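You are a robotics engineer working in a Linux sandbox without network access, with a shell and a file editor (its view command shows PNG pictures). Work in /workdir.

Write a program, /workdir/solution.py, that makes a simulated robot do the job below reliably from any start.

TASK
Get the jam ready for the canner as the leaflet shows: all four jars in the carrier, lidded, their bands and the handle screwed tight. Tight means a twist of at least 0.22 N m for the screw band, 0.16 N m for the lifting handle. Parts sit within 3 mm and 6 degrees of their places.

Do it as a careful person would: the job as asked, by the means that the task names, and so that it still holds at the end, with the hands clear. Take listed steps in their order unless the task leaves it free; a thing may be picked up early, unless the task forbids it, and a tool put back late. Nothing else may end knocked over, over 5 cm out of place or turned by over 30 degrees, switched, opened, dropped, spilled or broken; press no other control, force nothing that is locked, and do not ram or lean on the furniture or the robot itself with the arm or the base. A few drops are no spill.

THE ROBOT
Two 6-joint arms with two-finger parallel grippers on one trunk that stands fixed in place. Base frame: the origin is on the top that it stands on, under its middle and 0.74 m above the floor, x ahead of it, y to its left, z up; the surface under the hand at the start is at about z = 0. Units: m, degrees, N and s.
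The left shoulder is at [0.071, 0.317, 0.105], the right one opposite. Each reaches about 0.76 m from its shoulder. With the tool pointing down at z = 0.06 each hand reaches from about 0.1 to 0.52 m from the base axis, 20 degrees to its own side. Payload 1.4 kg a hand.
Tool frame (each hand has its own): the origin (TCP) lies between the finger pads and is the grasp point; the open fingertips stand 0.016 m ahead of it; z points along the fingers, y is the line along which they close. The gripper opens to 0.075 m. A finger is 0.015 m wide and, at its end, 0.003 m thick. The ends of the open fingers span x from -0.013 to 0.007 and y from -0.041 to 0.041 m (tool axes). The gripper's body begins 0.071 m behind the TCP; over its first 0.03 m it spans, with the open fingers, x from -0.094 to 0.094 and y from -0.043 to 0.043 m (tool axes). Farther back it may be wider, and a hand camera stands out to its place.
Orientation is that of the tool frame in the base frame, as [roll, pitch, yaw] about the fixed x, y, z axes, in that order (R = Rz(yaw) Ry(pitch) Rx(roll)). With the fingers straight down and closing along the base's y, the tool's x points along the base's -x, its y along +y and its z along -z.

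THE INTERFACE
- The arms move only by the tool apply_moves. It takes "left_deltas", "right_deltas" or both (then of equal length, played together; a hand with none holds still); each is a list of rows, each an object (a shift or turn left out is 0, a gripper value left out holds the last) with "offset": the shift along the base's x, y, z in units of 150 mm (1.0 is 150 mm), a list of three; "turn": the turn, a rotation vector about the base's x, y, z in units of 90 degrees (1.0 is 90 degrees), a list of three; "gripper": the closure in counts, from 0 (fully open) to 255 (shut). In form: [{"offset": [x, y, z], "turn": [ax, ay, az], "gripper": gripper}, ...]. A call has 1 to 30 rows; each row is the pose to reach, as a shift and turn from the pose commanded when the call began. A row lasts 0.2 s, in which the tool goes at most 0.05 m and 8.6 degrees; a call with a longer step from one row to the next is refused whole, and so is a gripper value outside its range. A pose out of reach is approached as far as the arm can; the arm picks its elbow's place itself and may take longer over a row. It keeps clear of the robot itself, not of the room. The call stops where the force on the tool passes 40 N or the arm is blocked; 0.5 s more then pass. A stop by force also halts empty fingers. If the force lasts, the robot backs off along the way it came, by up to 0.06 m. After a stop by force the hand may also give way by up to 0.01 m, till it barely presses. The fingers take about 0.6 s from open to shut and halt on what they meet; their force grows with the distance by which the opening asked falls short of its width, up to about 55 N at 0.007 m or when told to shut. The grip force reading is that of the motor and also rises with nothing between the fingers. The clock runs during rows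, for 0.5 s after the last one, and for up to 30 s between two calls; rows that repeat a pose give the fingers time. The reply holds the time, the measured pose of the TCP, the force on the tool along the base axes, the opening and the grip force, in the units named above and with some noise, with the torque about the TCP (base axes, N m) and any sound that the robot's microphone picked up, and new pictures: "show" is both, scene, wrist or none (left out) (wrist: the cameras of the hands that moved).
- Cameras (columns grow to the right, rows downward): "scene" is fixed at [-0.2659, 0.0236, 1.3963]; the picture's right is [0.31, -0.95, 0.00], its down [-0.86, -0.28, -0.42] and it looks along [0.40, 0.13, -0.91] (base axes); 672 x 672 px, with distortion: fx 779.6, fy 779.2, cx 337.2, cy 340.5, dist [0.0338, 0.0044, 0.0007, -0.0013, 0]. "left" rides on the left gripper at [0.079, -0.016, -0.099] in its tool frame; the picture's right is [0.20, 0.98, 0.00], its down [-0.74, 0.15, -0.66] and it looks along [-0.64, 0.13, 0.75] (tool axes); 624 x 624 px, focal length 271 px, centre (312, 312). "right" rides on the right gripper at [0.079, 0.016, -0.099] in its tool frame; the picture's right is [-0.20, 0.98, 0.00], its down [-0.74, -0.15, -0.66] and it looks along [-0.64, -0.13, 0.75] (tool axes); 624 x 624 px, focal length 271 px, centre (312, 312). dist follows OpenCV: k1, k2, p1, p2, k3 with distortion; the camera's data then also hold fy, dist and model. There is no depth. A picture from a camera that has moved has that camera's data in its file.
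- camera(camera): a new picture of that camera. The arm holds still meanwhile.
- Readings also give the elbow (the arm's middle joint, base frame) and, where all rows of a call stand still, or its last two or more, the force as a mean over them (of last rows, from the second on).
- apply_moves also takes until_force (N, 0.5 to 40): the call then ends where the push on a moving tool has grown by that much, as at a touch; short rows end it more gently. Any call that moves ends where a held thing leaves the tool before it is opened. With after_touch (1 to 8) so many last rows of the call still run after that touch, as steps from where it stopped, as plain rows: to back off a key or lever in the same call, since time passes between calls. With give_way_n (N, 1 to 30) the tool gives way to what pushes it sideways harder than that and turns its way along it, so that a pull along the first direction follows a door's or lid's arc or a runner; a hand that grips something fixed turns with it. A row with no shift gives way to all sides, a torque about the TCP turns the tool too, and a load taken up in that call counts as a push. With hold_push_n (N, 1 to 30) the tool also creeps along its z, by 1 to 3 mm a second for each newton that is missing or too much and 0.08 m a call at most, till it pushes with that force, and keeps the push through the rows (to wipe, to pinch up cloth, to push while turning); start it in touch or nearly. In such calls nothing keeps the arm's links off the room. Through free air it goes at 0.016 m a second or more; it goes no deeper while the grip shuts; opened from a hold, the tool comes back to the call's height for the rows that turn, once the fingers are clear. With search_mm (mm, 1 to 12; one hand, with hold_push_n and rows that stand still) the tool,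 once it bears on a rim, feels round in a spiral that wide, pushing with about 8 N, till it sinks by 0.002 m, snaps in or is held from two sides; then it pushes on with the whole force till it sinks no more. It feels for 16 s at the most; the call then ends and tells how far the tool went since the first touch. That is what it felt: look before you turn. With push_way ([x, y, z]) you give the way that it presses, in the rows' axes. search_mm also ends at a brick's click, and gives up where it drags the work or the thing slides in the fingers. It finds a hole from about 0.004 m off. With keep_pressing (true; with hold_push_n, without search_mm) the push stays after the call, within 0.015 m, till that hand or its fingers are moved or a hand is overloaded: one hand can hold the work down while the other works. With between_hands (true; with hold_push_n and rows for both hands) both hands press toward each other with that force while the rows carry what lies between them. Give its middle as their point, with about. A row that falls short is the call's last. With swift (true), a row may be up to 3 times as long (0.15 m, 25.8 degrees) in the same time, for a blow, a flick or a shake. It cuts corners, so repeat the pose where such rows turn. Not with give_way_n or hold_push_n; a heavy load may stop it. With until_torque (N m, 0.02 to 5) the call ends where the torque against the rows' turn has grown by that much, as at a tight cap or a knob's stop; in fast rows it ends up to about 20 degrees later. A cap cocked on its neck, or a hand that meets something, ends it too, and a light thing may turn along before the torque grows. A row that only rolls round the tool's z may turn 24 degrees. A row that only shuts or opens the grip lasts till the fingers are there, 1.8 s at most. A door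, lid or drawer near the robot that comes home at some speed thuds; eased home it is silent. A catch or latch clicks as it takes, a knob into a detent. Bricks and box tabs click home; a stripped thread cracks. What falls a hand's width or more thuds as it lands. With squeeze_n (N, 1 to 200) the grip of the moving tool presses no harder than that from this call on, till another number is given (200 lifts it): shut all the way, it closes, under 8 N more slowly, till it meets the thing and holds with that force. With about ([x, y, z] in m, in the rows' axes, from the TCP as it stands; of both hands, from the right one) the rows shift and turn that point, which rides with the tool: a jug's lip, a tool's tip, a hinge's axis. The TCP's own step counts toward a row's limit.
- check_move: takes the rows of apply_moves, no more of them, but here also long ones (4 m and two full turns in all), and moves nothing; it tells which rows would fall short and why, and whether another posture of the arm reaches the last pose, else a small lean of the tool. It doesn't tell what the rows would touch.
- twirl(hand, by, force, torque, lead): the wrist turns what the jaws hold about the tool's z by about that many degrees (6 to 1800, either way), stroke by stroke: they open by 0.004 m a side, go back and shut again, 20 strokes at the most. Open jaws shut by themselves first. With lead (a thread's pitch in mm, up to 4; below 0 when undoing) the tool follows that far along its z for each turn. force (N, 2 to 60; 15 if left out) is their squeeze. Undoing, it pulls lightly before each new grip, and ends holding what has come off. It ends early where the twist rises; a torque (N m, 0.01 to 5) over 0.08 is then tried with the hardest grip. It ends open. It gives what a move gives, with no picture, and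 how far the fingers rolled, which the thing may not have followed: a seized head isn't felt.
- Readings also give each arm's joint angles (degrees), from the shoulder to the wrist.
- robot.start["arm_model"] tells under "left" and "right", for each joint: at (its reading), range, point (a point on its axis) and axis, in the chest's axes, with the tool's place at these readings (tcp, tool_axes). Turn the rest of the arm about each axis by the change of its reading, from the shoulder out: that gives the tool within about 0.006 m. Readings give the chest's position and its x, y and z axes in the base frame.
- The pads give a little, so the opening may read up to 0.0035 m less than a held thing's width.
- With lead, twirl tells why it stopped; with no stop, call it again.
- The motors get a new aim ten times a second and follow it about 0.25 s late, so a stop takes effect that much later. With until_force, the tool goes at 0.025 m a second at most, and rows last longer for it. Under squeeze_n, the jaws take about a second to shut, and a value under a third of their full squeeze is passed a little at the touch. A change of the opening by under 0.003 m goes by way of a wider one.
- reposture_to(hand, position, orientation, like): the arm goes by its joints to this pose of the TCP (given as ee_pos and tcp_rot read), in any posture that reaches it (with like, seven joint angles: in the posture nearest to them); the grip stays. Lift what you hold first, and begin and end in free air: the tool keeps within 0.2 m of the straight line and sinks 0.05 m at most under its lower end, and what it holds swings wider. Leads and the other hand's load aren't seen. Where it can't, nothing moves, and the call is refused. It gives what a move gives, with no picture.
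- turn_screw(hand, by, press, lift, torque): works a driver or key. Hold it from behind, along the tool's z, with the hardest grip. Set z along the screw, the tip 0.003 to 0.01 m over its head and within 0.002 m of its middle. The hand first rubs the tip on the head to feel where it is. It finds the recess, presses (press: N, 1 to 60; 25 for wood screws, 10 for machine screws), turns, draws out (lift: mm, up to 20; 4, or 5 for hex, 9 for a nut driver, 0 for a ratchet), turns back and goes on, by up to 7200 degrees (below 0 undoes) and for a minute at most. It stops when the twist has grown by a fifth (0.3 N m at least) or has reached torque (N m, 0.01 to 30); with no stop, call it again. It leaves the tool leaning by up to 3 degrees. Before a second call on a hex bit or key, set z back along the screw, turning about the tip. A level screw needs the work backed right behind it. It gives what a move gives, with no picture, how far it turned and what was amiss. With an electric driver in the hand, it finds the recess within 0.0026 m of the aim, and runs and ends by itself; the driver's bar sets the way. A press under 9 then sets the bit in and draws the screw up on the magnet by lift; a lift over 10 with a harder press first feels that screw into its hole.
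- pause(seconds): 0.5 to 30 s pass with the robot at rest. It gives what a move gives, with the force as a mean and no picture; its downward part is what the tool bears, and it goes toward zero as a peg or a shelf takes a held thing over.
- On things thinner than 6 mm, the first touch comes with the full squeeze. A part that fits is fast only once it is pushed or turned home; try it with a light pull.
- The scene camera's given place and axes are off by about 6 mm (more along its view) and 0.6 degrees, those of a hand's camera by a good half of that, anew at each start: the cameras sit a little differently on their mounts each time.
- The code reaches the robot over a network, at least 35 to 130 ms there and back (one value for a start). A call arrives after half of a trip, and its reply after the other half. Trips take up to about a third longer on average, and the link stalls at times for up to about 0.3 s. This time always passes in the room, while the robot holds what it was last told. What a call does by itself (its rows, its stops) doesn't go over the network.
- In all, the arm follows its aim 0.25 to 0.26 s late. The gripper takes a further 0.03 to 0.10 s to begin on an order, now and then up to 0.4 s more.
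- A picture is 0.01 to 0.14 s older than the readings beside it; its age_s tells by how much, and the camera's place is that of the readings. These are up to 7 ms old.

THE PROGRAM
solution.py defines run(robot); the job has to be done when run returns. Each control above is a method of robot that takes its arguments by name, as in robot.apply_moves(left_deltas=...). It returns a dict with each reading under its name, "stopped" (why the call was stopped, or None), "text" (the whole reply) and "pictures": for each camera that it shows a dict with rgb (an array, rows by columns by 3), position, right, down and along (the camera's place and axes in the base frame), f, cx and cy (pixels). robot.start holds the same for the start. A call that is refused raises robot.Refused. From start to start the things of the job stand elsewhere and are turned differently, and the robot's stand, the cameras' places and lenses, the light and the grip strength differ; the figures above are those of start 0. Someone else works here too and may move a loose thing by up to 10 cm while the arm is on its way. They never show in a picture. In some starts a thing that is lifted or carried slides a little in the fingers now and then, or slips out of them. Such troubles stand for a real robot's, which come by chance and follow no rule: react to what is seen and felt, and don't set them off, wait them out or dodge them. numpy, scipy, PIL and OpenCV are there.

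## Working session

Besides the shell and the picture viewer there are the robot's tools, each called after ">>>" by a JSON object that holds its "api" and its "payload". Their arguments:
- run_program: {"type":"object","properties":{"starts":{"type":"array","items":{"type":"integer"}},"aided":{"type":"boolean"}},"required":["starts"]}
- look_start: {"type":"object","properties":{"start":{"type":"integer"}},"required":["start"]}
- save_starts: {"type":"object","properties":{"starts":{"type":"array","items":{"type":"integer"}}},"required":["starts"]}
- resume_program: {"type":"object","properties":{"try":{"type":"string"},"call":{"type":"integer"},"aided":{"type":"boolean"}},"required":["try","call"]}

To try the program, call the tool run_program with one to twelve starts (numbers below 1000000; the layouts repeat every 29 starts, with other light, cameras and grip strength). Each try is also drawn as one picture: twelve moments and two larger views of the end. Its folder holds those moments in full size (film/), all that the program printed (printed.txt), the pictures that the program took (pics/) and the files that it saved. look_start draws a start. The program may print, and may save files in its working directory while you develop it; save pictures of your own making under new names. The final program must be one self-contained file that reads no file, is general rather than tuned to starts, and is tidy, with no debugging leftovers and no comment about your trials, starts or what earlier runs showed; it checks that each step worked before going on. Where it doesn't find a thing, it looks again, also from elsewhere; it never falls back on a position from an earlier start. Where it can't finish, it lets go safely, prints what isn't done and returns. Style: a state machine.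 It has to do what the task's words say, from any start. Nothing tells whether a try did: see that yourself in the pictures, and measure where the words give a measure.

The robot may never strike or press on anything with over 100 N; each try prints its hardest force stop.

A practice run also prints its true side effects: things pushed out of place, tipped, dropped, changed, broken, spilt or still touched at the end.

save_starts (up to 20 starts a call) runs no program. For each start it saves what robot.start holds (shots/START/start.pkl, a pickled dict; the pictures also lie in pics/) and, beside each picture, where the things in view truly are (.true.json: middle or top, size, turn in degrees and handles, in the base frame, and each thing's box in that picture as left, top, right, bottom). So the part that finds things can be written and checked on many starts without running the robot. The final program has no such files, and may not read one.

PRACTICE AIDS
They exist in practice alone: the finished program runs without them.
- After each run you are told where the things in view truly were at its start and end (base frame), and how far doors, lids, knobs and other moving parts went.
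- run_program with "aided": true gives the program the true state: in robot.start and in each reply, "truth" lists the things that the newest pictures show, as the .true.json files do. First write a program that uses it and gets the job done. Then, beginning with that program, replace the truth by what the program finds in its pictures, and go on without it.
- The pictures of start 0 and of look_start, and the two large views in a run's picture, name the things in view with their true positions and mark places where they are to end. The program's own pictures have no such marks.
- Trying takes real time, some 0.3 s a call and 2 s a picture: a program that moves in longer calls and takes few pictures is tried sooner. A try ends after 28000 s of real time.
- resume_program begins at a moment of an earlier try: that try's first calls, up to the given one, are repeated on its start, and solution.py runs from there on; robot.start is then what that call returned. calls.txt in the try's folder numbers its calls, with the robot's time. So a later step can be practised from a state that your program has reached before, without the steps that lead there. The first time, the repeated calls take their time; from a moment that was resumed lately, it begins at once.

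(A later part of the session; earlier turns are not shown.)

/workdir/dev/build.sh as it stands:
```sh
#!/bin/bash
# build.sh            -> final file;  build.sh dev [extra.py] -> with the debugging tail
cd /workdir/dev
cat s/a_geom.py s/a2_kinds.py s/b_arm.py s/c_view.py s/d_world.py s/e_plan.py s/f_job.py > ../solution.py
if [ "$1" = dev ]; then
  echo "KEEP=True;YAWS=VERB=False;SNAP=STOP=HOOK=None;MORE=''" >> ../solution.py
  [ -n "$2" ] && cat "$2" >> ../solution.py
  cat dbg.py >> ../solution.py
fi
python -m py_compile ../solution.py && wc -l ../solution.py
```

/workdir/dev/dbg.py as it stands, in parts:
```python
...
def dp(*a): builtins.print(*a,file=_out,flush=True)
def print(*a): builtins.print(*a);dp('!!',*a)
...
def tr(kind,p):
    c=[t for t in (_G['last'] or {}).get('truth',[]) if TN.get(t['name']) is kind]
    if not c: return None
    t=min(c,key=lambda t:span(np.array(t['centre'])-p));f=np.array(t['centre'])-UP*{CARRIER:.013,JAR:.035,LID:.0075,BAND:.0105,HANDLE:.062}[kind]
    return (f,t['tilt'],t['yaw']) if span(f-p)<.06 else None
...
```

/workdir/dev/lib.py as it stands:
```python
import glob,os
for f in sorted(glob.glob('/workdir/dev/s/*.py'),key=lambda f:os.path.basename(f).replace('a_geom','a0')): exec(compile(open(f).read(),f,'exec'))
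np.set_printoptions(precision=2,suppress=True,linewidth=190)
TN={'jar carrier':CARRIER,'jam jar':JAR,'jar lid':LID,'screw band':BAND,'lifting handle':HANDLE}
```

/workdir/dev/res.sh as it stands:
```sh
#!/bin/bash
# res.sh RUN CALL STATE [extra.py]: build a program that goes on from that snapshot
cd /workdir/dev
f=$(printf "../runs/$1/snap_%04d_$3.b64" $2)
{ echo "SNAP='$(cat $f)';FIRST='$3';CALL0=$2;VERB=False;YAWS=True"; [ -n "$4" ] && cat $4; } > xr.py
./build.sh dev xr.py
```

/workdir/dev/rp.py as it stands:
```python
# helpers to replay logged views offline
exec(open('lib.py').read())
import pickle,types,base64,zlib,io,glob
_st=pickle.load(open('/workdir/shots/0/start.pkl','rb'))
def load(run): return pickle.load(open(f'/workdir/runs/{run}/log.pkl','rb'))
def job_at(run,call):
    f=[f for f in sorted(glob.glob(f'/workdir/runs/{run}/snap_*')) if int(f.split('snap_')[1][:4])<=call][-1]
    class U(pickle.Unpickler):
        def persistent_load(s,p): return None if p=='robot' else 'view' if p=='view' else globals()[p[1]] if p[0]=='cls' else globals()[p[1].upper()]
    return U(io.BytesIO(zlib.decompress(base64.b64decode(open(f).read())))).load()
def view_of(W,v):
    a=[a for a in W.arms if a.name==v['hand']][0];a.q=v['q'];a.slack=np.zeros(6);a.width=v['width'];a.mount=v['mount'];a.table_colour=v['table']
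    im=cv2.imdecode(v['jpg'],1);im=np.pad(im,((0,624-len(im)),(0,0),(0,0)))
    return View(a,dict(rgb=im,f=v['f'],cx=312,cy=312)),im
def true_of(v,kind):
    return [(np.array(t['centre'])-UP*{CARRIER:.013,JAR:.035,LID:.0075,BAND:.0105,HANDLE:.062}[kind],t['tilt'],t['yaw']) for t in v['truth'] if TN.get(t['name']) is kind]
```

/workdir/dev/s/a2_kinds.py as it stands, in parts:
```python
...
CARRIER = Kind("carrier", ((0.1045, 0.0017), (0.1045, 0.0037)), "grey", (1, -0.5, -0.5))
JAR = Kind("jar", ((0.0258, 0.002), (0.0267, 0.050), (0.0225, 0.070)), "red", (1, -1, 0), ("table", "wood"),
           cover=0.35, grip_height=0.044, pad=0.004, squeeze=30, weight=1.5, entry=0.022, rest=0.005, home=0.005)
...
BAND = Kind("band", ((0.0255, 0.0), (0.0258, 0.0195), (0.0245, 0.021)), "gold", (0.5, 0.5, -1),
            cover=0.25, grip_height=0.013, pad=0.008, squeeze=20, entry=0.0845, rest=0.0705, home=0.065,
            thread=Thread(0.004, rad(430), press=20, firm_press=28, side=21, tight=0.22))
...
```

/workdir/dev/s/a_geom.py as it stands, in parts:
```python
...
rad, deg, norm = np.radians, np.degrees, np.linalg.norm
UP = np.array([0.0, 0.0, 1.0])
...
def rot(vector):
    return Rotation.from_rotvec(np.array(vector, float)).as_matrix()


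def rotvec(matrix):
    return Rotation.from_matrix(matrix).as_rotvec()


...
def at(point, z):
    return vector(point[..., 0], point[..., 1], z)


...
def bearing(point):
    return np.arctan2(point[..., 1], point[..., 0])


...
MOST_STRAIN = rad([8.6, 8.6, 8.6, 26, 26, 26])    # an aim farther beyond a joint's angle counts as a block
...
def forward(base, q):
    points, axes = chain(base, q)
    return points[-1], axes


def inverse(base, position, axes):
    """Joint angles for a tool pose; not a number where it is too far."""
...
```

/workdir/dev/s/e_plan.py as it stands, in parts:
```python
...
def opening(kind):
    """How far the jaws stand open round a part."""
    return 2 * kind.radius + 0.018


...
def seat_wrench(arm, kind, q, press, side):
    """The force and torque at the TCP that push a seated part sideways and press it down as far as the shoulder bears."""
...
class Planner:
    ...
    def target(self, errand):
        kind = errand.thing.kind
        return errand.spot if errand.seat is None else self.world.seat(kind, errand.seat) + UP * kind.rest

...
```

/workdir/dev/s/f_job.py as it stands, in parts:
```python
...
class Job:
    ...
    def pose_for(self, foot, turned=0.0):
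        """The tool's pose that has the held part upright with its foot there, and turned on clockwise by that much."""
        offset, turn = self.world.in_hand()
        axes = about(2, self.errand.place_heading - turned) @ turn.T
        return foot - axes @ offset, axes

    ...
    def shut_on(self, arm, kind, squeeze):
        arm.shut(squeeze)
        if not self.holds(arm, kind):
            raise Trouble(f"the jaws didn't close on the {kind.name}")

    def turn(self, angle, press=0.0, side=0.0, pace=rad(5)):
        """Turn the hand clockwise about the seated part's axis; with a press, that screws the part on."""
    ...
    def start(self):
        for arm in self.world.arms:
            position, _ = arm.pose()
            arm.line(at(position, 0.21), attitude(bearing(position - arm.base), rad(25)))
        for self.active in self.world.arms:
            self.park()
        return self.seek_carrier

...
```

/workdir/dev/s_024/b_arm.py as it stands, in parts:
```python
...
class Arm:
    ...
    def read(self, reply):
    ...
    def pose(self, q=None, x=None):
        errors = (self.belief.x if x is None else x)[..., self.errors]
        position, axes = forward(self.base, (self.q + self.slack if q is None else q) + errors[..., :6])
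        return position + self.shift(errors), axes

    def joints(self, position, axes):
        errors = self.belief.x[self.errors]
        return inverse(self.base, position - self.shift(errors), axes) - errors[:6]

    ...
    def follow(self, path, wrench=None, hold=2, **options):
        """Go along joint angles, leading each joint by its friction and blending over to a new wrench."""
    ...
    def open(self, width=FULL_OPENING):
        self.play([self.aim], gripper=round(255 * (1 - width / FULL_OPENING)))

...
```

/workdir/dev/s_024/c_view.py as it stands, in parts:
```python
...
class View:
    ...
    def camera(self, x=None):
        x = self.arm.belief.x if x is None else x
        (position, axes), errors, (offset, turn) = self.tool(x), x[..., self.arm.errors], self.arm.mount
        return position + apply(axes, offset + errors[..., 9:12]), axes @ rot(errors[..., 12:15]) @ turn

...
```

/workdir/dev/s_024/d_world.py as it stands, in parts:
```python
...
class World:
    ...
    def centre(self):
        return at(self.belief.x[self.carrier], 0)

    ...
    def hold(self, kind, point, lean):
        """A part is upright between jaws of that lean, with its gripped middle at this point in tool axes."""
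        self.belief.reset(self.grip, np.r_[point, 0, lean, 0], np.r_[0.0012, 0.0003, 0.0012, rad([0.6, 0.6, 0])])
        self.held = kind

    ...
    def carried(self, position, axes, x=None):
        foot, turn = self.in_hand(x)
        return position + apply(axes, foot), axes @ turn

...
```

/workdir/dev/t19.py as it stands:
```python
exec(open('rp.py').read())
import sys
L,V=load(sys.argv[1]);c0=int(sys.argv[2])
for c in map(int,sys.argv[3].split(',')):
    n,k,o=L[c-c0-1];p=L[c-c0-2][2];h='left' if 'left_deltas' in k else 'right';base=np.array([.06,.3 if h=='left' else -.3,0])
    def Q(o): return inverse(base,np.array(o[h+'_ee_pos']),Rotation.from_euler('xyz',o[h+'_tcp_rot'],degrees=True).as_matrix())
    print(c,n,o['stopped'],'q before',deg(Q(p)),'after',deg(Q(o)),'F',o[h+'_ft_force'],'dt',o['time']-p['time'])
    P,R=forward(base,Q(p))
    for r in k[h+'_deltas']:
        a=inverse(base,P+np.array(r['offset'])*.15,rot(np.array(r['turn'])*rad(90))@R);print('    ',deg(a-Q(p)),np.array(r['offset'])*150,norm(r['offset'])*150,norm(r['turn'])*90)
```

```bash
cd /workdir/dev; python t14.py 2>&1 | cut -c1-260; python t19.py 026_start5 187 364,369,374 | cut -c1-200 | grep -v "^     \[ *[0-3]\."; cat e14.py | head -70
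```

```text
0 250 stopped in row 1  3 before gap 122 29.2 [ 2.6 10.   7.4  9.5 10.6 -5.9] aim-after 127 31.9 [  2.7  10.9   7.4  10.3   8.6 -14.4] moved [ 3.9 -5.1  9.7] [-0.2 -1.  -0.8 -0.3 -0.7 -0.9] F [0.4, -1.1, 5.9]
0 448 stopped in row 1  3 before gap 168 43.2 [ 0.1 10.1  7.9 25.3 -0.5 -0.9] aim-after 183 47.5 [ 0.7 11.6  8.9 27.2 -3.2 -9.8] moved [ 7.7 -2.9 12.2] [-0.  -0.6 -1.6 -0.2 -0.2 -0.6] F [1.9, -0.6, 4.8]
0 461 stopped in row 1  3 before gap 168 43.3 [ 0.3 10.2  8.  25.2 -0.8 -2.2] aim-after 183 48.0 [  0.9  11.8   8.8  27.3  -3.7 -11.2] moved [ 7.6 -2.9 11.9] [-0.1 -0.7 -1.3 -0.4 -0.1 -0.5] F [1.0, -0.3, 5.2]
5 229 stopped in row 3  3 before gap 77 4.5 [-0.3  8.7  3.8 -9.7  0.3 -3.1] aim-after 101 6.8 [ -0.4  11.6   4.9 -11.3   0.7  -4.2] moved [-0.6 -0.6  8.6] [ 0.2 -0.4 -1.4  2.1 -2.8 -9.2] F [-0.4, 0.0, 3.8]
5 283 stopped in row 5  5 before gap 74 14.1 [ 0.3  5.2  4.1  4.2 -2.9 -1.1] aim-after 156 32.2 [ 3.7 11.6  7.8 11.1  6.4 -2.8] moved [0.1 2.  3. ] [ 0.2  0.7 -1.8  1.3 -0.2 -0.6] F [-0.7, -0.2, 1.2]
5 289 stopped in row 1  3 before gap 128 26.4 [ 2.6 10.   6.8  8.5  6.  -0.9] aim-after 137 29.6 [  3.8   6.4  13.    3.6   3.2 -13.2] moved [ 5.1 -1.8 12.7] [-0.4 -1.5  0.  -0.6 -0.4 -0. ] F [-1.7, -0.9, 1.1]
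5 299 stopped in row 3  3 before gap 150 32.7 [ 3.6  9.8  7.3 13.7  6.5 -4.6] aim-after 169 36.2 [ 4.  11.2  8.2 14.6  8.1 -5.2] moved [ 5.8 -1.2 12.9] [ 0.2 -1.8  0.5 -1.8 -4.3 -9.4] F [-0.4, -1.4, 2.8]
5 311 stopped in row 3  3 before gap 151 32.4 [ 3.4  9.   8.1 13.3  7.9 -5.9] aim-after 168 35.9 [ 3.6 12.5  6.8 14.8  9.4 -5.6] moved [ 6.  -1.1 12.7] [ 0.2 -1.1 -0.8 -0.1 -4.8 -9.9] F [1.0, -0.8, 4.2]
7 241 stopped in row 3  3 before gap 109 24.1 [ 2.8  9.1  6.   6.3 10.2 -4.9] aim-after 132 28.2 [ 3.1 12.1  7.6  6.  11.  -6.3] moved [ 2.3 -4.6  9. ] [-0.1 -0.3 -1.6  1.  -2.7 -8.2] F [0.3, -0.8, 4.1]
7 367 stopped in row 3  3 before gap 129 30.7 [-2.5  9.6  6.9 13.1 -7.6  0.5] aim-after 139 32.7 [-2.8 11.2  7.4 13.1 -7.5  0.5] moved [6.8 0.6 9.8] [  0.6   0.4  -2.8   2.9  -2.5 -10.6] F [0.7, 1.7, 5.1]
10 398 stopped in row 3  3 before gap 156 41.0 [ 1.6  9.9  8.1 22.7  4.5 -2.7] aim-after 166 43.3 [ 1.6 10.6  9.  23.5  6.  -2.7] moved [ 6.1 -4.1  7.3] [ 0.6  0.  -1.5  0.4 -4.4 -9.4] F [0.5, -0.1, 4.5]
11 292 stopped in row 3  3 before gap 75 5.4 [-0.7  8.8  3.4 -9.1 -3.8 -1.4] aim-after 99 7.9 [ -1.   11.7   4.4 -10.4  -4.1  -3.2] moved [1.6 0.9 6.6] [ 0.2 -0.2 -1.2  1.6 -2.2 -8.6] F [-0.8, 1.0, 2.2]
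11 225 stopped in row 3  3 before gap 87 3.9 [ -0.1   9.7   3.7 -10.5  -1.9  -2. ] aim-after 113 6.8 [ -0.1  12.6   4.9 -12.1  -2.2  -3.9] moved [-0.4  0.   8.5] [ 0.  -0.3 -1.5  2.  -2.1 -8.4] F [-0.5, 0.0, 3.9]
11 361 stopped in row 5  5 before gap 80 15.6 [ 0.5  5.8  3.8  5.4 -1.9 -3.3] aim-after 163 31.7 [ 4.  12.9  6.4 10.5  8.6 -4.4] moved [0.3 3.3 3.3] [ 0.3  0.1 -0.8  0.2 -0.3 -1.5] F [0.4, -0.4, 5.2]
11 376 stopped in row 5  5 before gap 3 1.1 [-0.4  0.4 -0.9  0.3  0.3 -0.8] aim-after 134 25.0 [ 2.6 11.7  5.6  6.4  6.6 -0.9] moved [-1.1  1.9 -1.2] [ 0.1  1.5 -2.4  1.8  0.4  0.3] F [-0.5, -1.2, 2.4]
11 381 stopped in row 5  5 before gap 2 0.2 [-0.2 -0.2  0.4 -0.2 -0.   0.1] aim-after 134 24.7 [ 2.6 11.8  5.7  6.3  5.7 -0.5] moved [-1.6  1.5 -1.2] [ 0.2 -0.3  0.9 -0.6  0.2  0. ] F [-0.5, -1.5, 3.4]
364
[[ 82.59  17.87   1.35   6.87   5.83   9.61   6.89   2.11]
 [139.64  35.76   2.41   9.17   8.33  18.62  10.46   5.1 ]
 [155.4   39.34   2.95   9.78   8.96  22.3   13.93   6.07]
 [168.34  43.31   3.6   10.22   9.64  25.27  15.95   6.68]]
364 apply_moves stopped in row 9 (right hand): the arm was blocked; the commanded pose is now the measured one q before [33.47 38.68 61.21 59.37 13.54 31.29] after [33.93 38.03 62.53 58.71 13.96 30.78
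     [ 4.49  3.81  6.34 15.16 14.08 -5.22] [-125.28    5.56  -43.72] 132.80394688372252 30.80178989305931
     [ 5.12  4.66  7.04 17.6  16.1  -5.95] [-142.67    4.75  -46.13] 150.0161242520818 35.509491291373706
     [ 5.75  5.51  7.74 20.04 18.12 -6.68] [-159.53    3.86  -47.29] 166.43428101414068 40.208181250599054
     [ 6.38  6.37  8.43 22.48 20.14 -7.41] [-175.76    2.97  -47.28] 182.03723515057467 44.89611485034657
369 apply_moves stopped in row 10 (right hand): the arm was blocked; the commanded pose is now the measured one q before [33.5  38.15 60.91 59.51 13.58 31.09] after [33.99 39.75 58.26 62.48 13.99 30.9
     [ 4.46  7.4   3.24 18.68 13.46 -4.78] [-126.52    1.73  -54.82] 137.89292343774596 33.90391818292003
     [ 5.09  8.26  3.98 21.08 15.49 -5.47] [-143.76    1.07  -56.79] 154.57468022829687 38.61610544571631
     [ 5.72  9.12  4.73 23.48 17.53 -6.16] [-160.44    0.37  -57.55] 170.45168171428978 43.31875029753732
     [ 6.35  9.97  5.48 25.89 19.56 -6.85] [-176.48   -0.3   -57.16] 185.50736618360654 48.01012398762788
374 apply_moves stopped in row 9 (right hand): the arm was blocked; the commanded pose is now the measured one q before [33.43 38.38 61.59 59.13 13.66 31.29] after [33.95 39.37 59.95 61.04 13.97 30.92
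     [ 4.55  6.08  4.77 15.26 13.3  -5.27] [-121.14    6.65  -54.08] 132.83255416951297 31.152268759492387
     [ 5.18  6.93  5.46 17.71 15.32 -6.01] [-138.68    5.81  -56.41] 149.8286181567581 35.86355988562351
     [ 5.81  7.78  6.15 20.16 17.34 -6.75] [-155.68    4.89  -57.5 ] 166.03146772320147 40.56526163754558
     [ 6.44  8.63  6.84 22.61 19.36 -7.49] [-172.05    3.98  -57.42] 181.4223979235701 45.255860101600845
def run(robot):
    r=Lab(robot)
    def polar(a,rr,b,z): return a.base+[rr*np.cos(rad(b)),rr*np.sin(rad(b))*a.side,z]
    try:
        for a in r.arm.values():
            p=a.pose()[0];r.line(a,at(p,.21),lean=25);r.swing(a,polar(a,.25,65,.24),lean=25)
        for a in r.arm.values():
            for rr,b,z,lean in((.33,50,.255,25),(.2,65,.185,8),(.2,0,.185,8),(.33,0,.255,25),(.33,-50,.255,25),(.2,-65,.185,8)):
                r.swing(a,polar(a,rr,b,z),lean=lean,hold=4,show='wrist')
            C=r.C();u=(C-a.base)/norm(C-a.base)
            for roll,lean in((0,20),(60,20),(-60,20)):
                z=.2;p=C+[0,0,z]
                for _ in range(4):
                    R=a.attitude(p,roll,lean);c=R@a.mount[0];v=R@(a.mount[1]@[0,-.4,1]);p=at(C-c-v*((z+c[2])/-v[2]),z)
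                d=norm((p-a.base)[:2]);p=at(a.base+(p-a.base)/d*np.clip(d,.2,.42),z)
                r.swing(a,p,roll=roll,lean=lean,hold=4,show='wrist')
            r.swing(a,polar(a,.25,0,.24),lean=25);r.swing(a,polar(a,.25,65,.24),lean=25)
    finally: r.save()
```

```bash
cd /workdir/runs; cat 025*/printed.txt | cut -c1-220 | head -90
```

```text
down F [-1.1 -0.6 25.8] gap [ 0.5  8.3  5.7  4.   0.5 -0.8] p [ 480.2 -544.8   14.3] t 12.5 []
hold F [-2.9  0.6 29.6] gap [ 0.5  7.7  5.6  4.4  0.5 -0.8] p [ 479.9 -544.7    9.3] t 15.4 []
hold F [-2.6  0.4 30. ] gap [ 0.5  7.7  5.6  4.4  0.6 -0.8] p [ 479.8 -544.8    9.2] t 18.4 []
hold F [-2.8  0.8 30.3] gap [ 0.5  7.7  5.6  4.4  0.6 -0.8] p [ 479.8 -544.8    9.2] t 21.4 []
plain F [-2.4  1.  31.2] gap [ 0.5  7.7  5.6  4.4  0.6 -0.8] p [ 479.8 -544.8    9.2] t 22.5 []
down F [-0.8  0.  27.3] gap [-0.   8.6  5.4  4.3  0.4 -0.7] p [ 480.2 -543.4   14.9] t 33.2 []
hold_rows 26 F [-0.1 -0.3 27.7] gap [ 0.   8.1  5.4  6.7  0.2 -0.2] p [ 478.6 -542.9   10. ] t 34.6 []
hold_rows 29 F [0.1 1.2 5.8] gap [ 0.  10.3  6.3  7.9 -0.  -0.2] p [ 482.3 -544.6   20.1] t 36.4 ['stops so far: 1', 'stopped in row 4 (right hand): the arm was blocked (hand on something outside); the commanded pose is 
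down F [-0.9  0.1 24.7] gap [ 0.3  8.3  5.7  4.1  0.9 -0.2] p [ 480.6 -544.    14.7] t 49.6 ['stops so far: 1']
give 26 F [ 0.6 -0.2 25.7] gap [ 0.1  8.8  5.1  6.8  0.3 -0. ] p [ 478.8 -544.1   13.4] t 51.0 ['stops so far: 1']
give 29 F [ 1.  -0.7 27.1] gap [0.2 9.2 5.9 7.5 0.3 0. ] p [ 477.8 -544.1    9.2] t 52.3 ['stops so far: 1']
give 32 F [ 0.6 -0.4 29.1] gap [ 0.2 10.1  6.6  8.2  0.3  0. ] p [ 477.6 -544.     8.5] t 53.7 ['stops so far: 1']
give 35 F [-1.   1.7  5.7] gap [ 0.  12.4  7.6  9.5  0.1 -0.1] p [ 482.8 -546.    20.6] t 54.4 ['stops so far: 2', 'stopped in row 1 (right hand): the arm was blocked (hand on something outside); the commanded pose is no
up the right arm was stopped: out of reach
```

```bash
cd /workdir/dev; cat > t19.py <<'E'
# exact aims around given calls of a resumed run: t19.py run call0 calls
exec(open('rp.py').read())
import sys
np.set_printoptions(precision=1)
run=sys.argv[1];L,V=load(run);c0=int(sys.argv[2]);want=list(map(int,sys.argv[3].split(',')))
J=job_at(run,c0)
def Q(o,h,base): return inverse(base,np.array(o[h+'_ee_pos']),Rotation.from_euler('xyz',o[h+'_tcp_rot'],degrees=True).as_matrix())
for a in J.world.arms:
    h,base=a.name,a.base;p,R=forward(base,a.aim);q=a.q
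    for i,(n,kw,o) in enumerate(L):
        if n=='reposture_to' and kw['hand']==h: q=Q(o,h,base);p,R=forward(base,q);continue
        rows=kw.get(h+'_deltas')
        if not rows: continue
        P=np.array([p+np.array(r['offset'])*.15 for r in rows]);RR=np.array([rot(np.array(r['turn'])*rad(90))@R for r in rows]);A=inverse(base,P,RR);q1=Q(o,h,base)
        if i+1+c0 in want:
            print(i+1+c0,(o['stopped'] or '')[:20],'q0',deg(q),'moved',deg(q1-q),'gap after',deg(A[-1]-q1),'F',o[h+'_ft_force'],'dt %.1f'%(o['time']-L[i-1][2]['time']))
            for k in range(max(len(A)-3,0),len(A)): print('    row',k+1,'aim',deg(A[k]),'aim-q0',deg(A[k]-q),'mm',round(norm(P[k]-forward(base,q)[0])*1e3),'deg',round(deg(norm(rotvec(RR[k]@forward(base,q)[1].T)))))
        p,R,q=P[-1],RR[-1],q1
E
python t19.py 026_start5 187 219,220,221,292,293,359,364,369,374; python - <<'E'
import pickle
s=pickle.load(open('/workdir/shots/0/start.pkl','rb'))
for j in s['arm_model']['right']['joints'] if 'joints' in s['arm_model']['right'] else s['arm_model']['right']: print(j)
E
```

```text
292  q0 [-35.3  19.4  89.1  58.8   3.3  26.4] moved [ 0.8  1.8 -0.5  1.8  1.8 -0.1] gap after [ 4.4  6.9  7.2 19.4 20.  -5.4] F [-1.6, -17.6, 24.9] dt 2.6
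    row 8 aim [-31.2  26.6  94.2  75.9  20.7  22.3] aim-q0 [ 4.1  7.2  5.1 17.1 17.4 -4.2] mm 132 deg 35
    row 9 aim [-30.7  27.4  95.   77.9  22.9  21.6] aim-q0 [ 4.6  7.9  5.8 19.1 19.6 -4.8] mm 147 deg 39
    row 10 aim [-30.2  28.1  95.7  79.9  25.1  21. ] aim-q0 [ 5.1  8.7  6.6 21.2 21.8 -5.5] mm 160 deg 43
293  q0 [-34.6  21.2  88.6  60.6   5.1  26.3] moved [-0.4 -1.7  2.6 -3.5 -1.  -8.2] gap after [ 4.8  6.4  7.6 13.  19.9 -8.4] F [-5.4, -18.7, 26.2] dt 1.2
    row 1 aim [-30.4  26.2  98.9  74.4  24.4  16.3] aim-q0 [  4.1   5.1  10.3  13.9  19.4 -10. ] mm 147 deg 37
    row 2 aim [-30.3  26.1  98.8  72.2  24.2  13.1] aim-q0 [  4.3   4.9  10.3  11.7  19.2 -13.3] mm 143 deg 36
    row 3 aim [-30.1  25.9  98.8  70.1  24.    9.8] aim-q0 [  4.4   4.7  10.2   9.5  19.  -16.6] mm 139 deg 36
219  q0 [42.2 25.2 80.5 58.9  9.1 29.9] moved [ 0.8  2.1 -0.9  2.1  1.7  0. ] gap after [ 4.4  7.4  7.1 19.4 21.5 -5.1] F [16.8, -5.8, 24.1] dt 2.5
    row 8 aim [46.4 33.1 85.2 76.4 27.9 26.2] aim-q0 [ 4.1  7.9  4.6 17.4 18.8 -3.8] mm 137 deg 36
    row 9 aim [46.9 34.  85.9 78.4 30.1 25.5] aim-q0 [ 4.7  8.7  5.4 19.5 21.  -4.4] mm 152 deg 41
    row 10 aim [47.4 34.8 86.7 80.5 32.3 24.9] aim-q0 [ 5.2  9.5  6.2 21.5 23.2 -5.1] mm 165 deg 45
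220  q0 [43.  27.4 79.6 61.1 10.8 30. ] moved [-0.5 -2.   3.4 -4.2 -0.3 -8.8] gap after [ 5.2  7.1  7.2 13.4 19.9 -7.5] F [17.8, -9.5, 23.8] dt 1.2
    row 1 aim [47.3 32.7 90.3 74.6 30.8 20.2] aim-q0 [ 4.3  5.4 10.6 13.6 20.  -9.7] mm 151 deg 39
    row 2 aim [47.5 32.5 90.2 72.4 30.6 17. ] aim-q0 [  4.5   5.2  10.6  11.3  19.8 -13. ] mm 147 deg 38
    row 3 aim [47.7 32.4 90.2 70.3 30.4 13.7] aim-q0 [  4.6   5.   10.5   9.2  19.6 -16.3] mm 144 deg 38
221  q0 [42.5 25.3 83.  56.9 10.5 21.2] moved [-0.  -0.5  0.7 -1.3 -2.1 -9.7] gap after [ 5.5  7.2  6.3  8.  20.6 -7.6] F [15.5, -12.0, 26.1] dt 1.2
    row 1 aim [47.8 34.4 88.7 67.8 29.9 10.4] aim-q0 [  5.3   9.    5.7  11.   19.5 -10.8] mm 139 deg 36
    row 2 aim [47.9 34.2 88.6 65.6 29.5  7.2] aim-q0 [  5.4   8.9   5.6   8.8  19.  -14. ] mm 136 deg 35
    row 3 aim [48.  32.  89.9 63.5 29.   3.9] aim-q0 [  5.5   6.7   6.9   6.7  18.5 -17.3] mm 133 deg 34
359 stopped in row 10 (r q0 [33.7 37.9 61.2 59.2 13.  30.5] moved [ 0.1  1.6 -2.7  2.5  1.2  0.3] gap after [ 5.6  8.5  7.8 23.6 20.2 -5.9] F [3.4, 0.8, 3.6] dt 3.2
    row 8 aim [38.2 46.2 64.9 80.5 30.4 26.2] aim-q0 [ 4.5  8.4  3.7 21.3 17.4 -4.2] mm 153 deg 39
    row 9 aim [38.8 47.1 65.6 82.9 32.4 25.5] aim-q0 [ 5.1  9.2  4.4 23.7 19.4 -4.9] mm 169 deg 44
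    row 10 aim [39.5 48.  66.3 85.4 34.4 24.8] aim-q0 [ 5.7 10.1  5.1 26.1 21.5 -5.6] mm 184 deg 48
364 stopped in row 9 (ri q0 [33.5 38.7 61.2 59.4 13.5 31.3] moved [ 0.5 -0.6  1.3 -0.7  0.4 -0.5] gap after [ 5.8  7.3  7.1 23.5 19.5 -6.7] F [2.3, 0.4, 2.0] dt 2.8
    row 7 aim [38.4 43.6 68.2 77.4 29.5 25.5] aim-q0 [ 5.   4.9  7.  18.  15.9 -5.8] mm 151 deg 36
    row 8 aim [39.1 44.4 69.  79.8 31.5 24.8] aim-q0 [ 5.6  5.8  7.7 20.5 17.9 -6.5] mm 167 deg 41
    row 9 aim [39.7 45.3 69.7 82.3 33.5 24.1] aim-q0 [ 6.2  6.6  8.5 22.9 20.  -7.2] mm 183 deg 45
369 stopped in row 10 (r q0 [33.5 38.1 60.9 59.5 13.6 31.1] moved [ 0.5  1.6 -2.7  3.   0.4 -0.2] gap after [ 5.6  8.   8.1 22.7 18.7 -6.5] F [1.5, 0.7, 3.2] dt 3.1
    row 8 aim [38.3 46.  64.9 80.3 28.7 25.8] aim-q0 [ 4.8  7.9  4.  20.7 15.1 -5.3] mm 151 deg 38
    row 9 aim [39.  46.9 65.6 82.7 30.7 25.1] aim-q0 [ 5.5  8.8  4.7 23.2 17.1 -6. ] mm 167 deg 43
    row 10 aim [39.6 47.8 66.3 85.2 32.7 24.4] aim-q0 [ 6.1  9.6  5.4 25.7 19.2 -6.7] mm 182 deg 47
374 stopped in row 9 (ri q0 [33.4 38.4 61.6 59.1 13.7 31.3] moved [ 0.5  1.  -1.6  1.9  0.3 -0.4] gap after [ 5.7  8.3  7.7 21.3 18.6 -6.8] F [2.2, 0.7, 4.5] dt 3.0
    row 7 aim [38.4 45.9 66.3 77.4 28.6 25.5] aim-q0 [ 5.   7.5  4.7 18.3 14.9 -5.7] mm 148 deg 36
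    row 8 aim [39.  46.8 66.9 79.9 30.6 24.8] aim-q0 [ 5.6  8.4  5.4 20.8 16.9 -6.5] mm 164 deg 41
    row 9 aim [39.7 47.6 67.6 82.3 32.6 24.1] aim-q0 [ 6.2  9.3  6.  23.2 18.9 -7.2] mm 180 deg 45
at
range
point
axis
slides
tcp
tool_axes
```

```bash
cd /workdir/dev; ls ../runs/026_start5/snap* | sed 's/.*snap_//' | tr '\n' ' '; sed -n '356,359p' ../runs/026_start5/calls.txt; cat > y.py <<'E'
def STOP(s,name): return True
def HOOK(job):
    e=job.errand;a=e.arm;K=BAND;b=bearing(job.planner.target(e)-a.base);MOST_STRAIN[:]=rad([12,9,12,40,40,40])
    def show(t):
        P,R=forward(a.base,a.aim);p,r=forward(a.base,a.q)
        dp(t,'F',a.force,'M %.2f'%a.moment[2],'gap',deg(a.aim-a.q),'aim',deg(a.aim),'mm %.0f deg %.0f'%(norm(P-p)*1e3,deg(norm(rotvec(R@r.T)))))
    _G['state']='x'
    for roll,steps in ((30,[(20,14),(24,17),(24,19),(24,21),(24,23)]),(0,[(20,14),(24,19),(24,21),(24,23),(24,25),(24,27)]),(-30,[(20,14),(26,21),(26,24),(26,27)]),(-55,[(20,14),(26,21),(26,24),(26,27)])):
        a.open(opening(K));job.world.hold(K,UP*K.pad,e.lean)
        job.turn(e.place_heading-b-rad(roll));job.shut_on(a,K,200)
        try:
            for N,S in steps:
                foot=at(job.planner.target(e),job.world.carried(*a.pose())[0][2]);path=a.joints(*job.pose_for(foot,np.zeros(3)))
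                a.follow(path,seat_wrench(a,K,path[-1],N,S),hold=1);show(f'roll {roll} N{N} S{S}')
            job.turn(0)
        except Trouble as t: dp('  ',t)
        job.robot.camera(camera=a.name);dp('   carrier',tr(CARRIER,job.world.centre()),tr(JAR,job.planner.target(e)))
E
./res.sh 026_start5 358 tighten y.py
```

```text
0187_choose.b64 0196_carry.b64 0201_engage.b64 0218_tighten.b64 0232_tighten.b64 0243_choose.b64 0249_carry.b64 0257_choose.b64 0270_carry.b64 0274_engage.b64 0291_tighten.b64 0305_tighten.b64 0317_choose.b64 0325_carry.b64 0336_engage.b64 0358_tighten.b64 0363_tighten.b64 0368_tighten.b64 0373_tighten.b64 356 888.4 s apply_moves
357 890.0 s apply_moves
358 891.7 s apply_moves
359 894.9 s apply_moves
1567 ../solution.py
```

>>> {"api": "resume_program", "payload": {"try": "026_start5", "call": 358, "aided": true}}

```text
start 5: the program ran to its end; ended at 936 s after 35 calls; force stops 0; side effects: jam band3 is still touched; picture: runs/027_start5/film.png
truly, at the start (base frame, m): jar carrier middle [0.413, 0.028, 0.013], turned -88.0 degrees; jam jar middle [0.215, 0.252, 0.035], turned -144.0 degrees; jar lid middle [0.223, 0.021, 0.008], turned -25.0 degrees; jam jar middle [0.197, 0.117, 0.035], turned -80.0 degrees; jar lid middle [0.152, -0.058, 0.008], turned -103.0 degrees; jam jar middle [0.37, 0.275, 0.035], turned 144.0 degrees; jar lid middle [0.562, -0.314, 0.008], turned -141.0 degrees; jam jar middle [0.466, 0.27, 0.035], turned -135.0 degrees; jar lid middle [0.269, -0.119, 0.008], turned 89.0 degrees; screw band middle [0.201, -0.461, 0.011], turned -147.0 degrees; screw band middle [0.245, -0.197, 0.011], turned -35.0 degrees; screw band middle [0.395, -0.29, 0.011], turned -61.0 degrees; screw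 band middle [0.388, -0.463, 0.011], turned 88.0 degrees; lifting handle middle [0.26, 0.375, 0.062], turned -93.0 degrees; handle holder middle [0.323, 0.44, 0.014], turned -90.0 degrees; leaflet middle [0.68, 0.146, 0.133], turned -87.0 degrees
truly, at the end (base frame, m): jar carrier middle [0.413, 0.03, 0.013], turned -88.0 degrees; jam jar middle [0.368, -0.018, 0.04], turned -135.0 degrees; jar lid middle [0.365, 0.075, 0.077], turned 53.0 degrees; jam jar middle [0.458, 0.078, 0.04], turned -46.0 degrees; jar lid middle [0.457, 0.077, 0.077], turned -57.0 degrees; jam jar middle [0.365, 0.074, 0.04], turned -173.0 degrees; jar lid middle [0.462, -0.015, 0.077], turned -38.0 degrees; jam jar middle [0.462, -0.014, 0.04], turned -103.0 degrees; jar lid middle [0.368, -0.018, 0.077], turned 157.0 degrees; screw band middle [0.201, -0.461, 0.011], turned -147.0 degrees; screw band middle [0.368, -0.018, 0.075], turned -82.0 degrees; screw band middle [0.365, 0.074, 0.075], turned -21.0 degrees; screw band middle [0.462, -0.014, 0.077], turned -131.0 degrees; lifting handle middle [0.26, 0.375, 0.062], turned -93.0 degrees; leaflet middle [0.68, 0.146, 0.133], turned -87.0 degrees; handle holder middle [0.323, 0.44, 0.014], turned -90.0 degrees
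```

```bash
cd /workdir/runs; cut -c1-250 027_start5/out.txt
```

```text
    text 362 ['stops so far: 1', 'stopped in row 7 (right hand): the arm was blocked; the commanded pose is now the measured one']
   the right arm was stopped: stopped in row 7 (right hand): the arm was blocked; the commanded pose is now the measured one
    text 364 ['taken']
   carrier (array([0.4, 0. , 0. ]), 0, -88.0) (array([ 0.5, -0. ,  0. ]), 0, -102.0)
roll 0 N20 S14 F [ 6.5 -8.8 19.4] M -0.06 gap [ 3.9  6.1  4.   5.3 15.4 -4.2] aim [39.9 43.2 69.3 59.5 18.9 -2.9] mm 110 deg 23
roll 0 N24 S19 F [ 10.1 -10.5  20.6] M -0.06 gap [ 5.   6.6  4.9  6.7 20.6 -5.2] aim [41.2 42.8 72.1 59.7 24.3 -4.1] mm 133 deg 29
roll 0 N24 S21 F [  6.5 -14.6  23.7] M -0.07 gap [ 5.6  8.5  4.6  5.8 22.9 -5.8] aim [41.9 45.2 71.2 59.  26.7 -4.8] mm 146 deg 32
roll 0 N24 S23 F [  8.8 -15.2  23.8] M -0.15 gap [ 6.3  8.5  5.2  6.5 25.1 -6.5] aim [42.6 45.1 72.9 58.8 29.1 -5.5] mm 156 deg 34
roll 0 N24 S25 F [ 12.3 -15.6  25.4] M -0.17 gap [ 6.9  8.9  5.2  6.5 27.3 -7. ] aim [43.3 45.2 73.8 57.9 31.5 -6.1] mm 166 deg 37
    text 373 ['stops so far: 2', 'stopped in row 4 (right hand): the arm was blocked; the commanded pose is now the measured one']
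   the right arm was stopped: stopped in row 4 (right hand): the arm was blocked; the commanded pose is now the measured one
    text 375 ['taken']
   carrier (array([0.4, 0. , 0. ]), 0, -88.0) (array([ 0.5, -0. ,  0. ]), 0, -103.0)
roll -30 N20 S14 F [ -1.5 -13.6  15.8] M -0.01 gap [ 3.6  6.   2.7 -5.6 14.4 -5. ] aim [ 41.2  45.7  62.1  54.1   6.2 -33.4] mm 93 deg 16
roll -30 N26 S21 F [  1.7 -15.3  22.7] M -0.08 gap [ 4.7  6.9  2.9 -9.8 21.8 -5.9] aim [ 42.5  45.   65.4  47.1  13.9 -34.4] mm 120 deg 24
roll -30 N26 S24 F [ -3.5 -21.   25.1] M -0.11 gap [  5.5   8.2   2.8 -12.1  24.8  -6.7] aim [ 43.4  47.3  63.7  45.7  17.  -35.4] mm 138 deg 27
roll -30 N26 S27 F [  2.1 -20.4  22.3] M -0.14 gap [  6.3   6.8   2.5 -13.5  27.8  -7.7] aim [ 44.3  44.8  65.1  42.9  20.1 -36.4] mm 146 deg 31
    text 384 ['taken']
   carrier (array([0.4, 0. , 0. ]), 0, -88.0) (array([ 0.5, -0. ,  0. ]), 1, -103.0)
roll -55 N20 S14 F [ -7.7 -13.5  16.1] M 0.02 gap [  1.8   6.2   1.  -13.9  10.4  -4.8] aim [ 39.9  50.8  51.3  56.   -4.5 -59.3] mm 85 deg 14
roll -55 N26 S21 F [ -4.3 -13.6  23. ] M -0.08 gap [  3.1   6.3   2.  -22.   15.   -5.7] aim [ 41.3  49.7  54.5  45.9   0.3 -60.3] mm 114 deg 22
roll -55 N26 S24 F [-12.9 -22.3  23.6] M -0.10 gap [  3.6   7.8   1.5 -27.   17.   -6.6] aim [ 41.9  52.   52.7  41.6   2.4 -61.3] mm 136 deg 26
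    text 391 ['stops so far: 3', 'stopped in row 4 (right hand): the arm was blocked; the commanded pose is now the measured one']
   the right arm was stopped: stopped in row 4 (right hand): the arm was blocked; the commanded pose is now the measured one
    text 393 ['taken']
   carrier (array([0.4, 0. , 0. ]), 0, -88.0) (array([ 0.5, -0. ,  0. ]), 0, -103.0)
END calls 393 time 936.1 cpu 1.383110467
```

```bash
cd /workdir/dev; cp ../runs/026_start5/snap_0358_tighten.b64 ../runs/027_start5/; python t19.py 027_start5 358 359,360,361,362,365,366,367,368,369,373,391; python - <<'E'
import pickle
L,V=pickle.load(open('/workdir/runs/027_start5/log.pkl','rb'))
print(L[3][2]['text'][:1500])
E
```

```text
time: 897.6
left_ee_pos: [0.1702, 0.5209, 0.2363]
left_tcp_rot: [-177.1, 23.9, -115.3]
left_ft_force: [0.0, 0.6, -0.5]
left_moment: [-0.01, -0.01, 0.0]
left_grip_width: 0.0697
left_finger_force: 0.1
left_joint angles: [-65.5, -12.4, 0.0, 90.2, 78.4, 86.8, -0.8]
left_elbow: [0.0451, 0.266, 0.363]
right_ee_pos: [0.4544, -0.0135, 0.0956]
right_tcp_rot: [179.5, 24.8, -112.7]
right_ft_force: [-0.2, -0.6, 2.2]
right_moment: [0.0, -0.07, 0.0]
right_grip_width: 0.0499
right_finger_force: 50.3
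right_joint angles: [33.9, 38.9, 0.0, 59.5, 60.8, 76.2, -30.9]
right_elbow: [0.2142, -0.1961, 0.3109]
right joints allow a turn about the tool's z of: [150.0, -80.0]
chest position: [-0.0, -0.0, 0.1049]
chest axes: [[1.0, 0.0, 0.0], [0.0, 1.0, 0.0], [0.0, 0.0, 1.0]]
stops so far: 1
stopped in row 7 (right hand): the arm was blocked; the commanded pose is now the measured oneTraceback (most recent call last):
  File "/workdir/dev/t19.py", line 16, in <module>
    print(i+1+c0,(o['stopped'] or '')[:20],'q0',deg(q),'moved',deg(q1-q),'gap after',deg(A[-1]-q1),'F',o[h+'_ft_force'],'dt %.1f'%(o['time']-L[i-1][2]['time']))
                                                                                                                                             ~~~~~~~~~^^^^^^^^
KeyError: 'time'
```

```bash
cd /workdir/dev; sed -i "s/,'dt %.1f'%(o\['time'\]-L\[i-1\]\[2\]\['time'\])//" t19.py; python t19.py 027_start5 358 359,360,361,362,365,366,367,368,369,373,391
```

```text
359  q0 [33.7 37.9 61.2 59.2 13.  30.5] moved [-0.1  0.   0.   0.   0.1 -0.3] gap after [-0.1  0.   0.1 -0.2 -0.2 -0.3] F [-0.8, -0.1, -0.4]
    row 1 aim [33.6 37.9 61.3 59.  12.8 29.9] aim-q0 [-0.1  0.   0.1 -0.2 -0.2 -0.6] mm 2 deg 1
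360  q0 [33.6 37.9 61.2 59.2 13.  30.2] moved [-0.1  0.  -0.  -0.1  0.3  0.7] gap after [-0.4  1.3 -0.9 -0.1  0.8  1. ] F [-5.0, -2.9, -1.7]
    row 1 aim [33.2 39.3 60.3 59.  14.1 31.8] aim-q0 [-0.5  1.4 -0.9 -0.2  1.1  1.7] mm 8 deg 1
361  q0 [33.6 37.9 61.2 59.1 13.3 30.9] moved [ 0.  -0.  -0.2  0.2  0.2  0.2] gap after [-0.   0.   0.2 -0.2 -0.2 -0.2] F [1.2, -0.3, -0.1]
    row 1 aim [33.6 37.9 61.2 59.1 13.3 30.9] aim-q0 [ 0.  0. -0.  0. -0.  0.] mm 0 deg 0
    row 2 aim [33.6 37.9 61.2 59.1 13.3 30.9] aim-q0 [ 0.  0. -0.  0. -0.  0.] mm 0 deg 0
362 stopped in row 7 (ri q0 [33.6 37.9 61.  59.3 13.5 31.1] moved [ 0.3  0.9 -1.5  1.5  0.3 -0.2] gap after [ 3.4  7.5  5.  17.6 12.8 -4.7] F [-0.2, -0.6, 2.2]
    row 5 aim [36.7 45.2 63.6 75.6 24.3 27. ] aim-q0 [ 3.1  7.3  2.5 16.3 10.9 -4.1] mm 120 deg 30
    row 6 aim [37.4 46.3 64.5 78.4 26.6 26.2] aim-q0 [ 3.8  8.4  3.5 19.1 13.1 -4.9] mm 140 deg 35
    row 7 aim [37.4 46.3 64.5 78.4 26.6 26.2] aim-q0 [ 3.8  8.4  3.5 19.1 13.1 -4.9] mm 140 deg 35
365  q0 [33.8 38.8 59.5 60.7 13.7 31. ] moved [ 0.  0. -0.  0. -0. -0.] gap after [-0. -0.  0. -0.  0.  0.] F [1.7, 1.4, 1.0]
    row 1 aim [33.8 38.8 59.5 60.7 13.7 31. ] aim-q0 [ 0. -0.  0. -0.  0. -0.] mm 0 deg 0
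366  q0 [33.8 38.8 59.5 60.7 13.7 31. ] moved [  1.5  -2.3   5.4  -6.2 -11.6 -29.3] gap after [ 0.1 -1.6  0.3 -0.4 -0.8 -0.8] F [3.1, 1.8, 1.5]
    row 4 aim [34.9 35.1 64.9 54.5  5.3 10.7] aim-q0 [  1.1  -3.7   5.4  -6.2  -8.4 -20.3] mm 6 deg 21
    row 5 aim [35.2 35.  65.2 54.2  3.3  5.8] aim-q0 [  1.4  -3.9   5.7  -6.5 -10.4 -25.2] mm 6 deg 26
    row 6 aim [35.5 34.9 65.3 54.1  1.3  0.9] aim-q0 [  1.6  -3.9   5.8  -6.6 -12.4 -30.1] mm 6 deg 31
367  q0 [35.3 36.5 64.9 54.5  2.1  1.7] moved [ 0.   0.   0.2 -0.1  0.1 -0.2] gap after [-0.1  0.  -0.3  0.1 -0.3  0.2] F [-1.9, -0.6, -0.4]
    row 1 aim [35.2 36.6 64.7 54.5  1.9  1.8] aim-q0 [-0.1  0.  -0.2  0.  -0.2  0.1] mm 1 deg 0
    row 2 aim [35.2 36.6 64.7 54.5  1.9  1.8] aim-q0 [-0.1  0.  -0.2  0.  -0.2  0.1] mm 1 deg 0
368  q0 [35.3 36.5 65.1 54.4  2.2  1.5] moved [ 0.7  0.5  0.2 -0.2  1.3 -0.3] gap after [ 3.8  6.1  3.8  5.4 15.2 -4.1] F [6.5, -8.8, 19.4]
    row 5 aim [39.1 42.  68.4 58.6 15.9 -2.1] aim-q0 [ 3.7  5.5  3.4  4.2 13.7 -3.6] mm 99 deg 20
    row 6 aim [39.9 43.1 69.2 59.6 18.7 -2.9] aim-q0 [ 4.5  6.6  4.1  5.2 16.5 -4.4] mm 119 deg 24
    row 7 aim [39.9 43.1 69.2 59.6 18.7 -2.9] aim-q0 [ 4.5  6.6  4.1  5.2 16.5 -4.4] mm 119 deg 24
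369  q0 [36.1 37.  65.3 54.2  3.4  1.2] moved [ 0.2 -0.9  1.9 -1.2  0.2 -0.2] gap after [ 4.9  6.6  4.7  6.8 20.4 -5.1] F [10.1, -10.5, 20.6]
    row 2 aim [40.6 42.3 71.7 59.4 22.1 -3.5] aim-q0 [ 4.5  5.3  6.3  5.2 18.7 -4.7] mm 125 deg 27
    row 3 aim [41.2 42.8 71.9 59.8 24.1 -4.1] aim-q0 [ 5.1  5.8  6.6  5.6 20.7 -5.3] mm 136 deg 29
    row 4 aim [41.2 42.8 71.9 59.8 24.1 -4.1] aim-q0 [ 5.1  5.8  6.6  5.6 20.7 -5.3] mm 136 deg 29
373 stopped in row 4 (ri q0 [36.4 36.2 68.6 51.5  4.2  0.9] moved [-0.9 -0.6 -1.4  0.7 -1.1  0.5] gap after [ 8.3  9.5  5.3  5.6 30.7 -8.1] F [0.8, -1.4, 3.6]
    row 2 aim [43.7 45.2 72.5 57.8 32.9 -6.5] aim-q0 [ 7.3  8.9  3.9  6.3 28.7 -7.4] mm 166 deg 37
    row 3 aim [43.9 45.2 72.5 57.8 33.7 -6.7] aim-q0 [ 7.5  8.9  3.9  6.3 29.5 -7.6] mm 169 deg 38
    row 4 aim [43.9 45.2 72.5 57.8 33.7 -6.7] aim-q0 [ 7.5  8.9  3.9  6.3 29.5 -7.6] mm 169 deg 38
391 stopped in row 4 (ri q0 [ 38.2  44.3  51.2  68.6 -14.6 -54.6] moved [-0.3 -0.8  0.5  0.5 -0.5  0.4] gap after [  4.4   6.3   1.1 -30.9  19.3  -7.9] F [-0.9, -0.5, 2.5]
    row 2 aim [ 42.1  49.8  53.   39.7   3.5 -61.8] aim-q0 [  3.9   5.5   1.8 -28.9  18.2  -7.2] mm 140 deg 30
    row 3 aim [ 42.3  49.7  52.9  38.3   4.2 -62.1] aim-q0 [  4.1   5.5   1.7 -30.3  18.8  -7.5] mm 147 deg 32
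    row 4 aim [ 42.3  49.7  52.9  38.3   4.2 -62.1] aim-q0 [  4.1   5.5   1.7 -30.3  18.8  -7.5] mm 147 deg 32
```

```bash
cd /workdir/dev; cat > y.py <<'E'
def STOP(s,name): return True
def HOOK(job):
    e=job.errand;a=e.arm;K=BAND;b=bearing(job.planner.target(e)-a.base);MOST_STRAIN[:]=rad([12,9,12,40,40,40])
    def show(t):
        P,R=forward(a.base,a.aim);p,r=forward(a.base,a.q)
        dp(t,'F',a.force,'M',a.moment*100,'gap',deg(a.aim-a.q),'q',deg(a.q),'mm %.0f deg %.0f'%(norm(P-p)*1e3,deg(norm(rotvec(R@r.T)))),'tcp',p*1e3)
    _G['state']='x'
    for roll,steps in ((30,[(n,.7*n) for n in (6,10,14,16,18,20,22,24,26)]),(15,[(n,.8*n) for n in (10,18,22,24,26)])):
        a.open(opening(K));job.world.hold(K,UP*K.pad,e.lean)
        job.turn(e.place_heading-b-rad(roll));job.shut_on(a,K,200);show('start')
        try:
            for N,S in steps:
                foot=at(job.planner.target(e),job.world.carried(*a.pose())[0][2]);path=a.joints(*job.pose_for(foot,np.zeros(2)))
                a.follow(path,seat_wrench(a,K,path[-1],N,S),hold=2);show(f'roll {roll} N{N} S{S:.0f}')
            job.turn(0)
        except Trouble as t: dp('  ',t);show('after')
E
./res.sh 026_start5 358 tighten y.py
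```

```text
1566 ../solution.py
```

>>> {"api": "resume_program", "payload": {"try": "026_start5", "call": 358, "aided": true}}

```text
start 5: the program ran to its end; ended at 924 s after 22 calls; force stops 0; side effects: jam band3 is still touched; picture: runs/028_start5/film.png
truly, at the start (base frame, m): jar carrier middle [0.413, 0.028, 0.013], turned -88.0 degrees; jam jar middle [0.215, 0.252, 0.035], turned -144.0 degrees; jar lid middle [0.223, 0.021, 0.008], turned -25.0 degrees; jam jar middle [0.197, 0.117, 0.035], turned -80.0 degrees; jar lid middle [0.152, -0.058, 0.008], turned -103.0 degrees; jam jar middle [0.37, 0.275, 0.035], turned 144.0 degrees; jar lid middle [0.562, -0.314, 0.008], turned -141.0 degrees; jam jar middle [0.466, 0.27, 0.035], turned -135.0 degrees; jar lid middle [0.269, -0.119, 0.008], turned 89.0 degrees; screw band middle [0.201, -0.461, 0.011], turned -147.0 degrees; screw band middle [0.245, -0.197, 0.011], turned -35.0 degrees; screw band middle [0.395, -0.29, 0.011], turned -61.0 degrees; screw band middle [0.388, -0.463, 0.011], turned 88.0 degrees; lifting handle middle [0.26, 0.375, 0.062], turned -93.0 degrees; handle holder middle [0.323, 0.44, 0.014], turned -90.0 degrees; leaflet middle [0.68, 0.146, 0.133], turned -87.0 degrees
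truly, at the end (base frame, m): jar carrier middle [0.413, 0.03, 0.013], turned -88.0 degrees; jam jar middle [0.368, -0.019, 0.04], turned -136.0 degrees; jar lid middle [0.365, 0.074, 0.077], turned 52.0 degrees; jam jar middle [0.457, 0.077, 0.04], turned -46.0 degrees; jar lid middle [0.457, 0.077, 0.077], turned -57.0 degrees; jam jar middle [0.365, 0.074, 0.04], turned -173.0 degrees; jar lid middle [0.46, -0.015, 0.077], turned -36.0 degrees; jam jar middle [0.46, -0.015, 0.04], turned -102.0 degrees; jar lid middle [0.368, -0.019, 0.077], turned 157.0 degrees; screw band middle [0.201, -0.461, 0.011], turned -147.0 degrees; screw band middle [0.368, -0.019, 0.075], turned -82.0 degrees; screw band middle [0.365, 0.074, 0.075], turned -21.0 degrees; screw band middle [0.46, -0.015, 0.077], turned -130.0 degrees; lifting handle middle [0.26, 0.375, 0.062], turned -93.0 degrees; leaflet middle [0.68, 0.146, 0.133], turned -87.0 degrees; handle holder middle [0.323, 0.44, 0.014], turned -90.0 degrees
```

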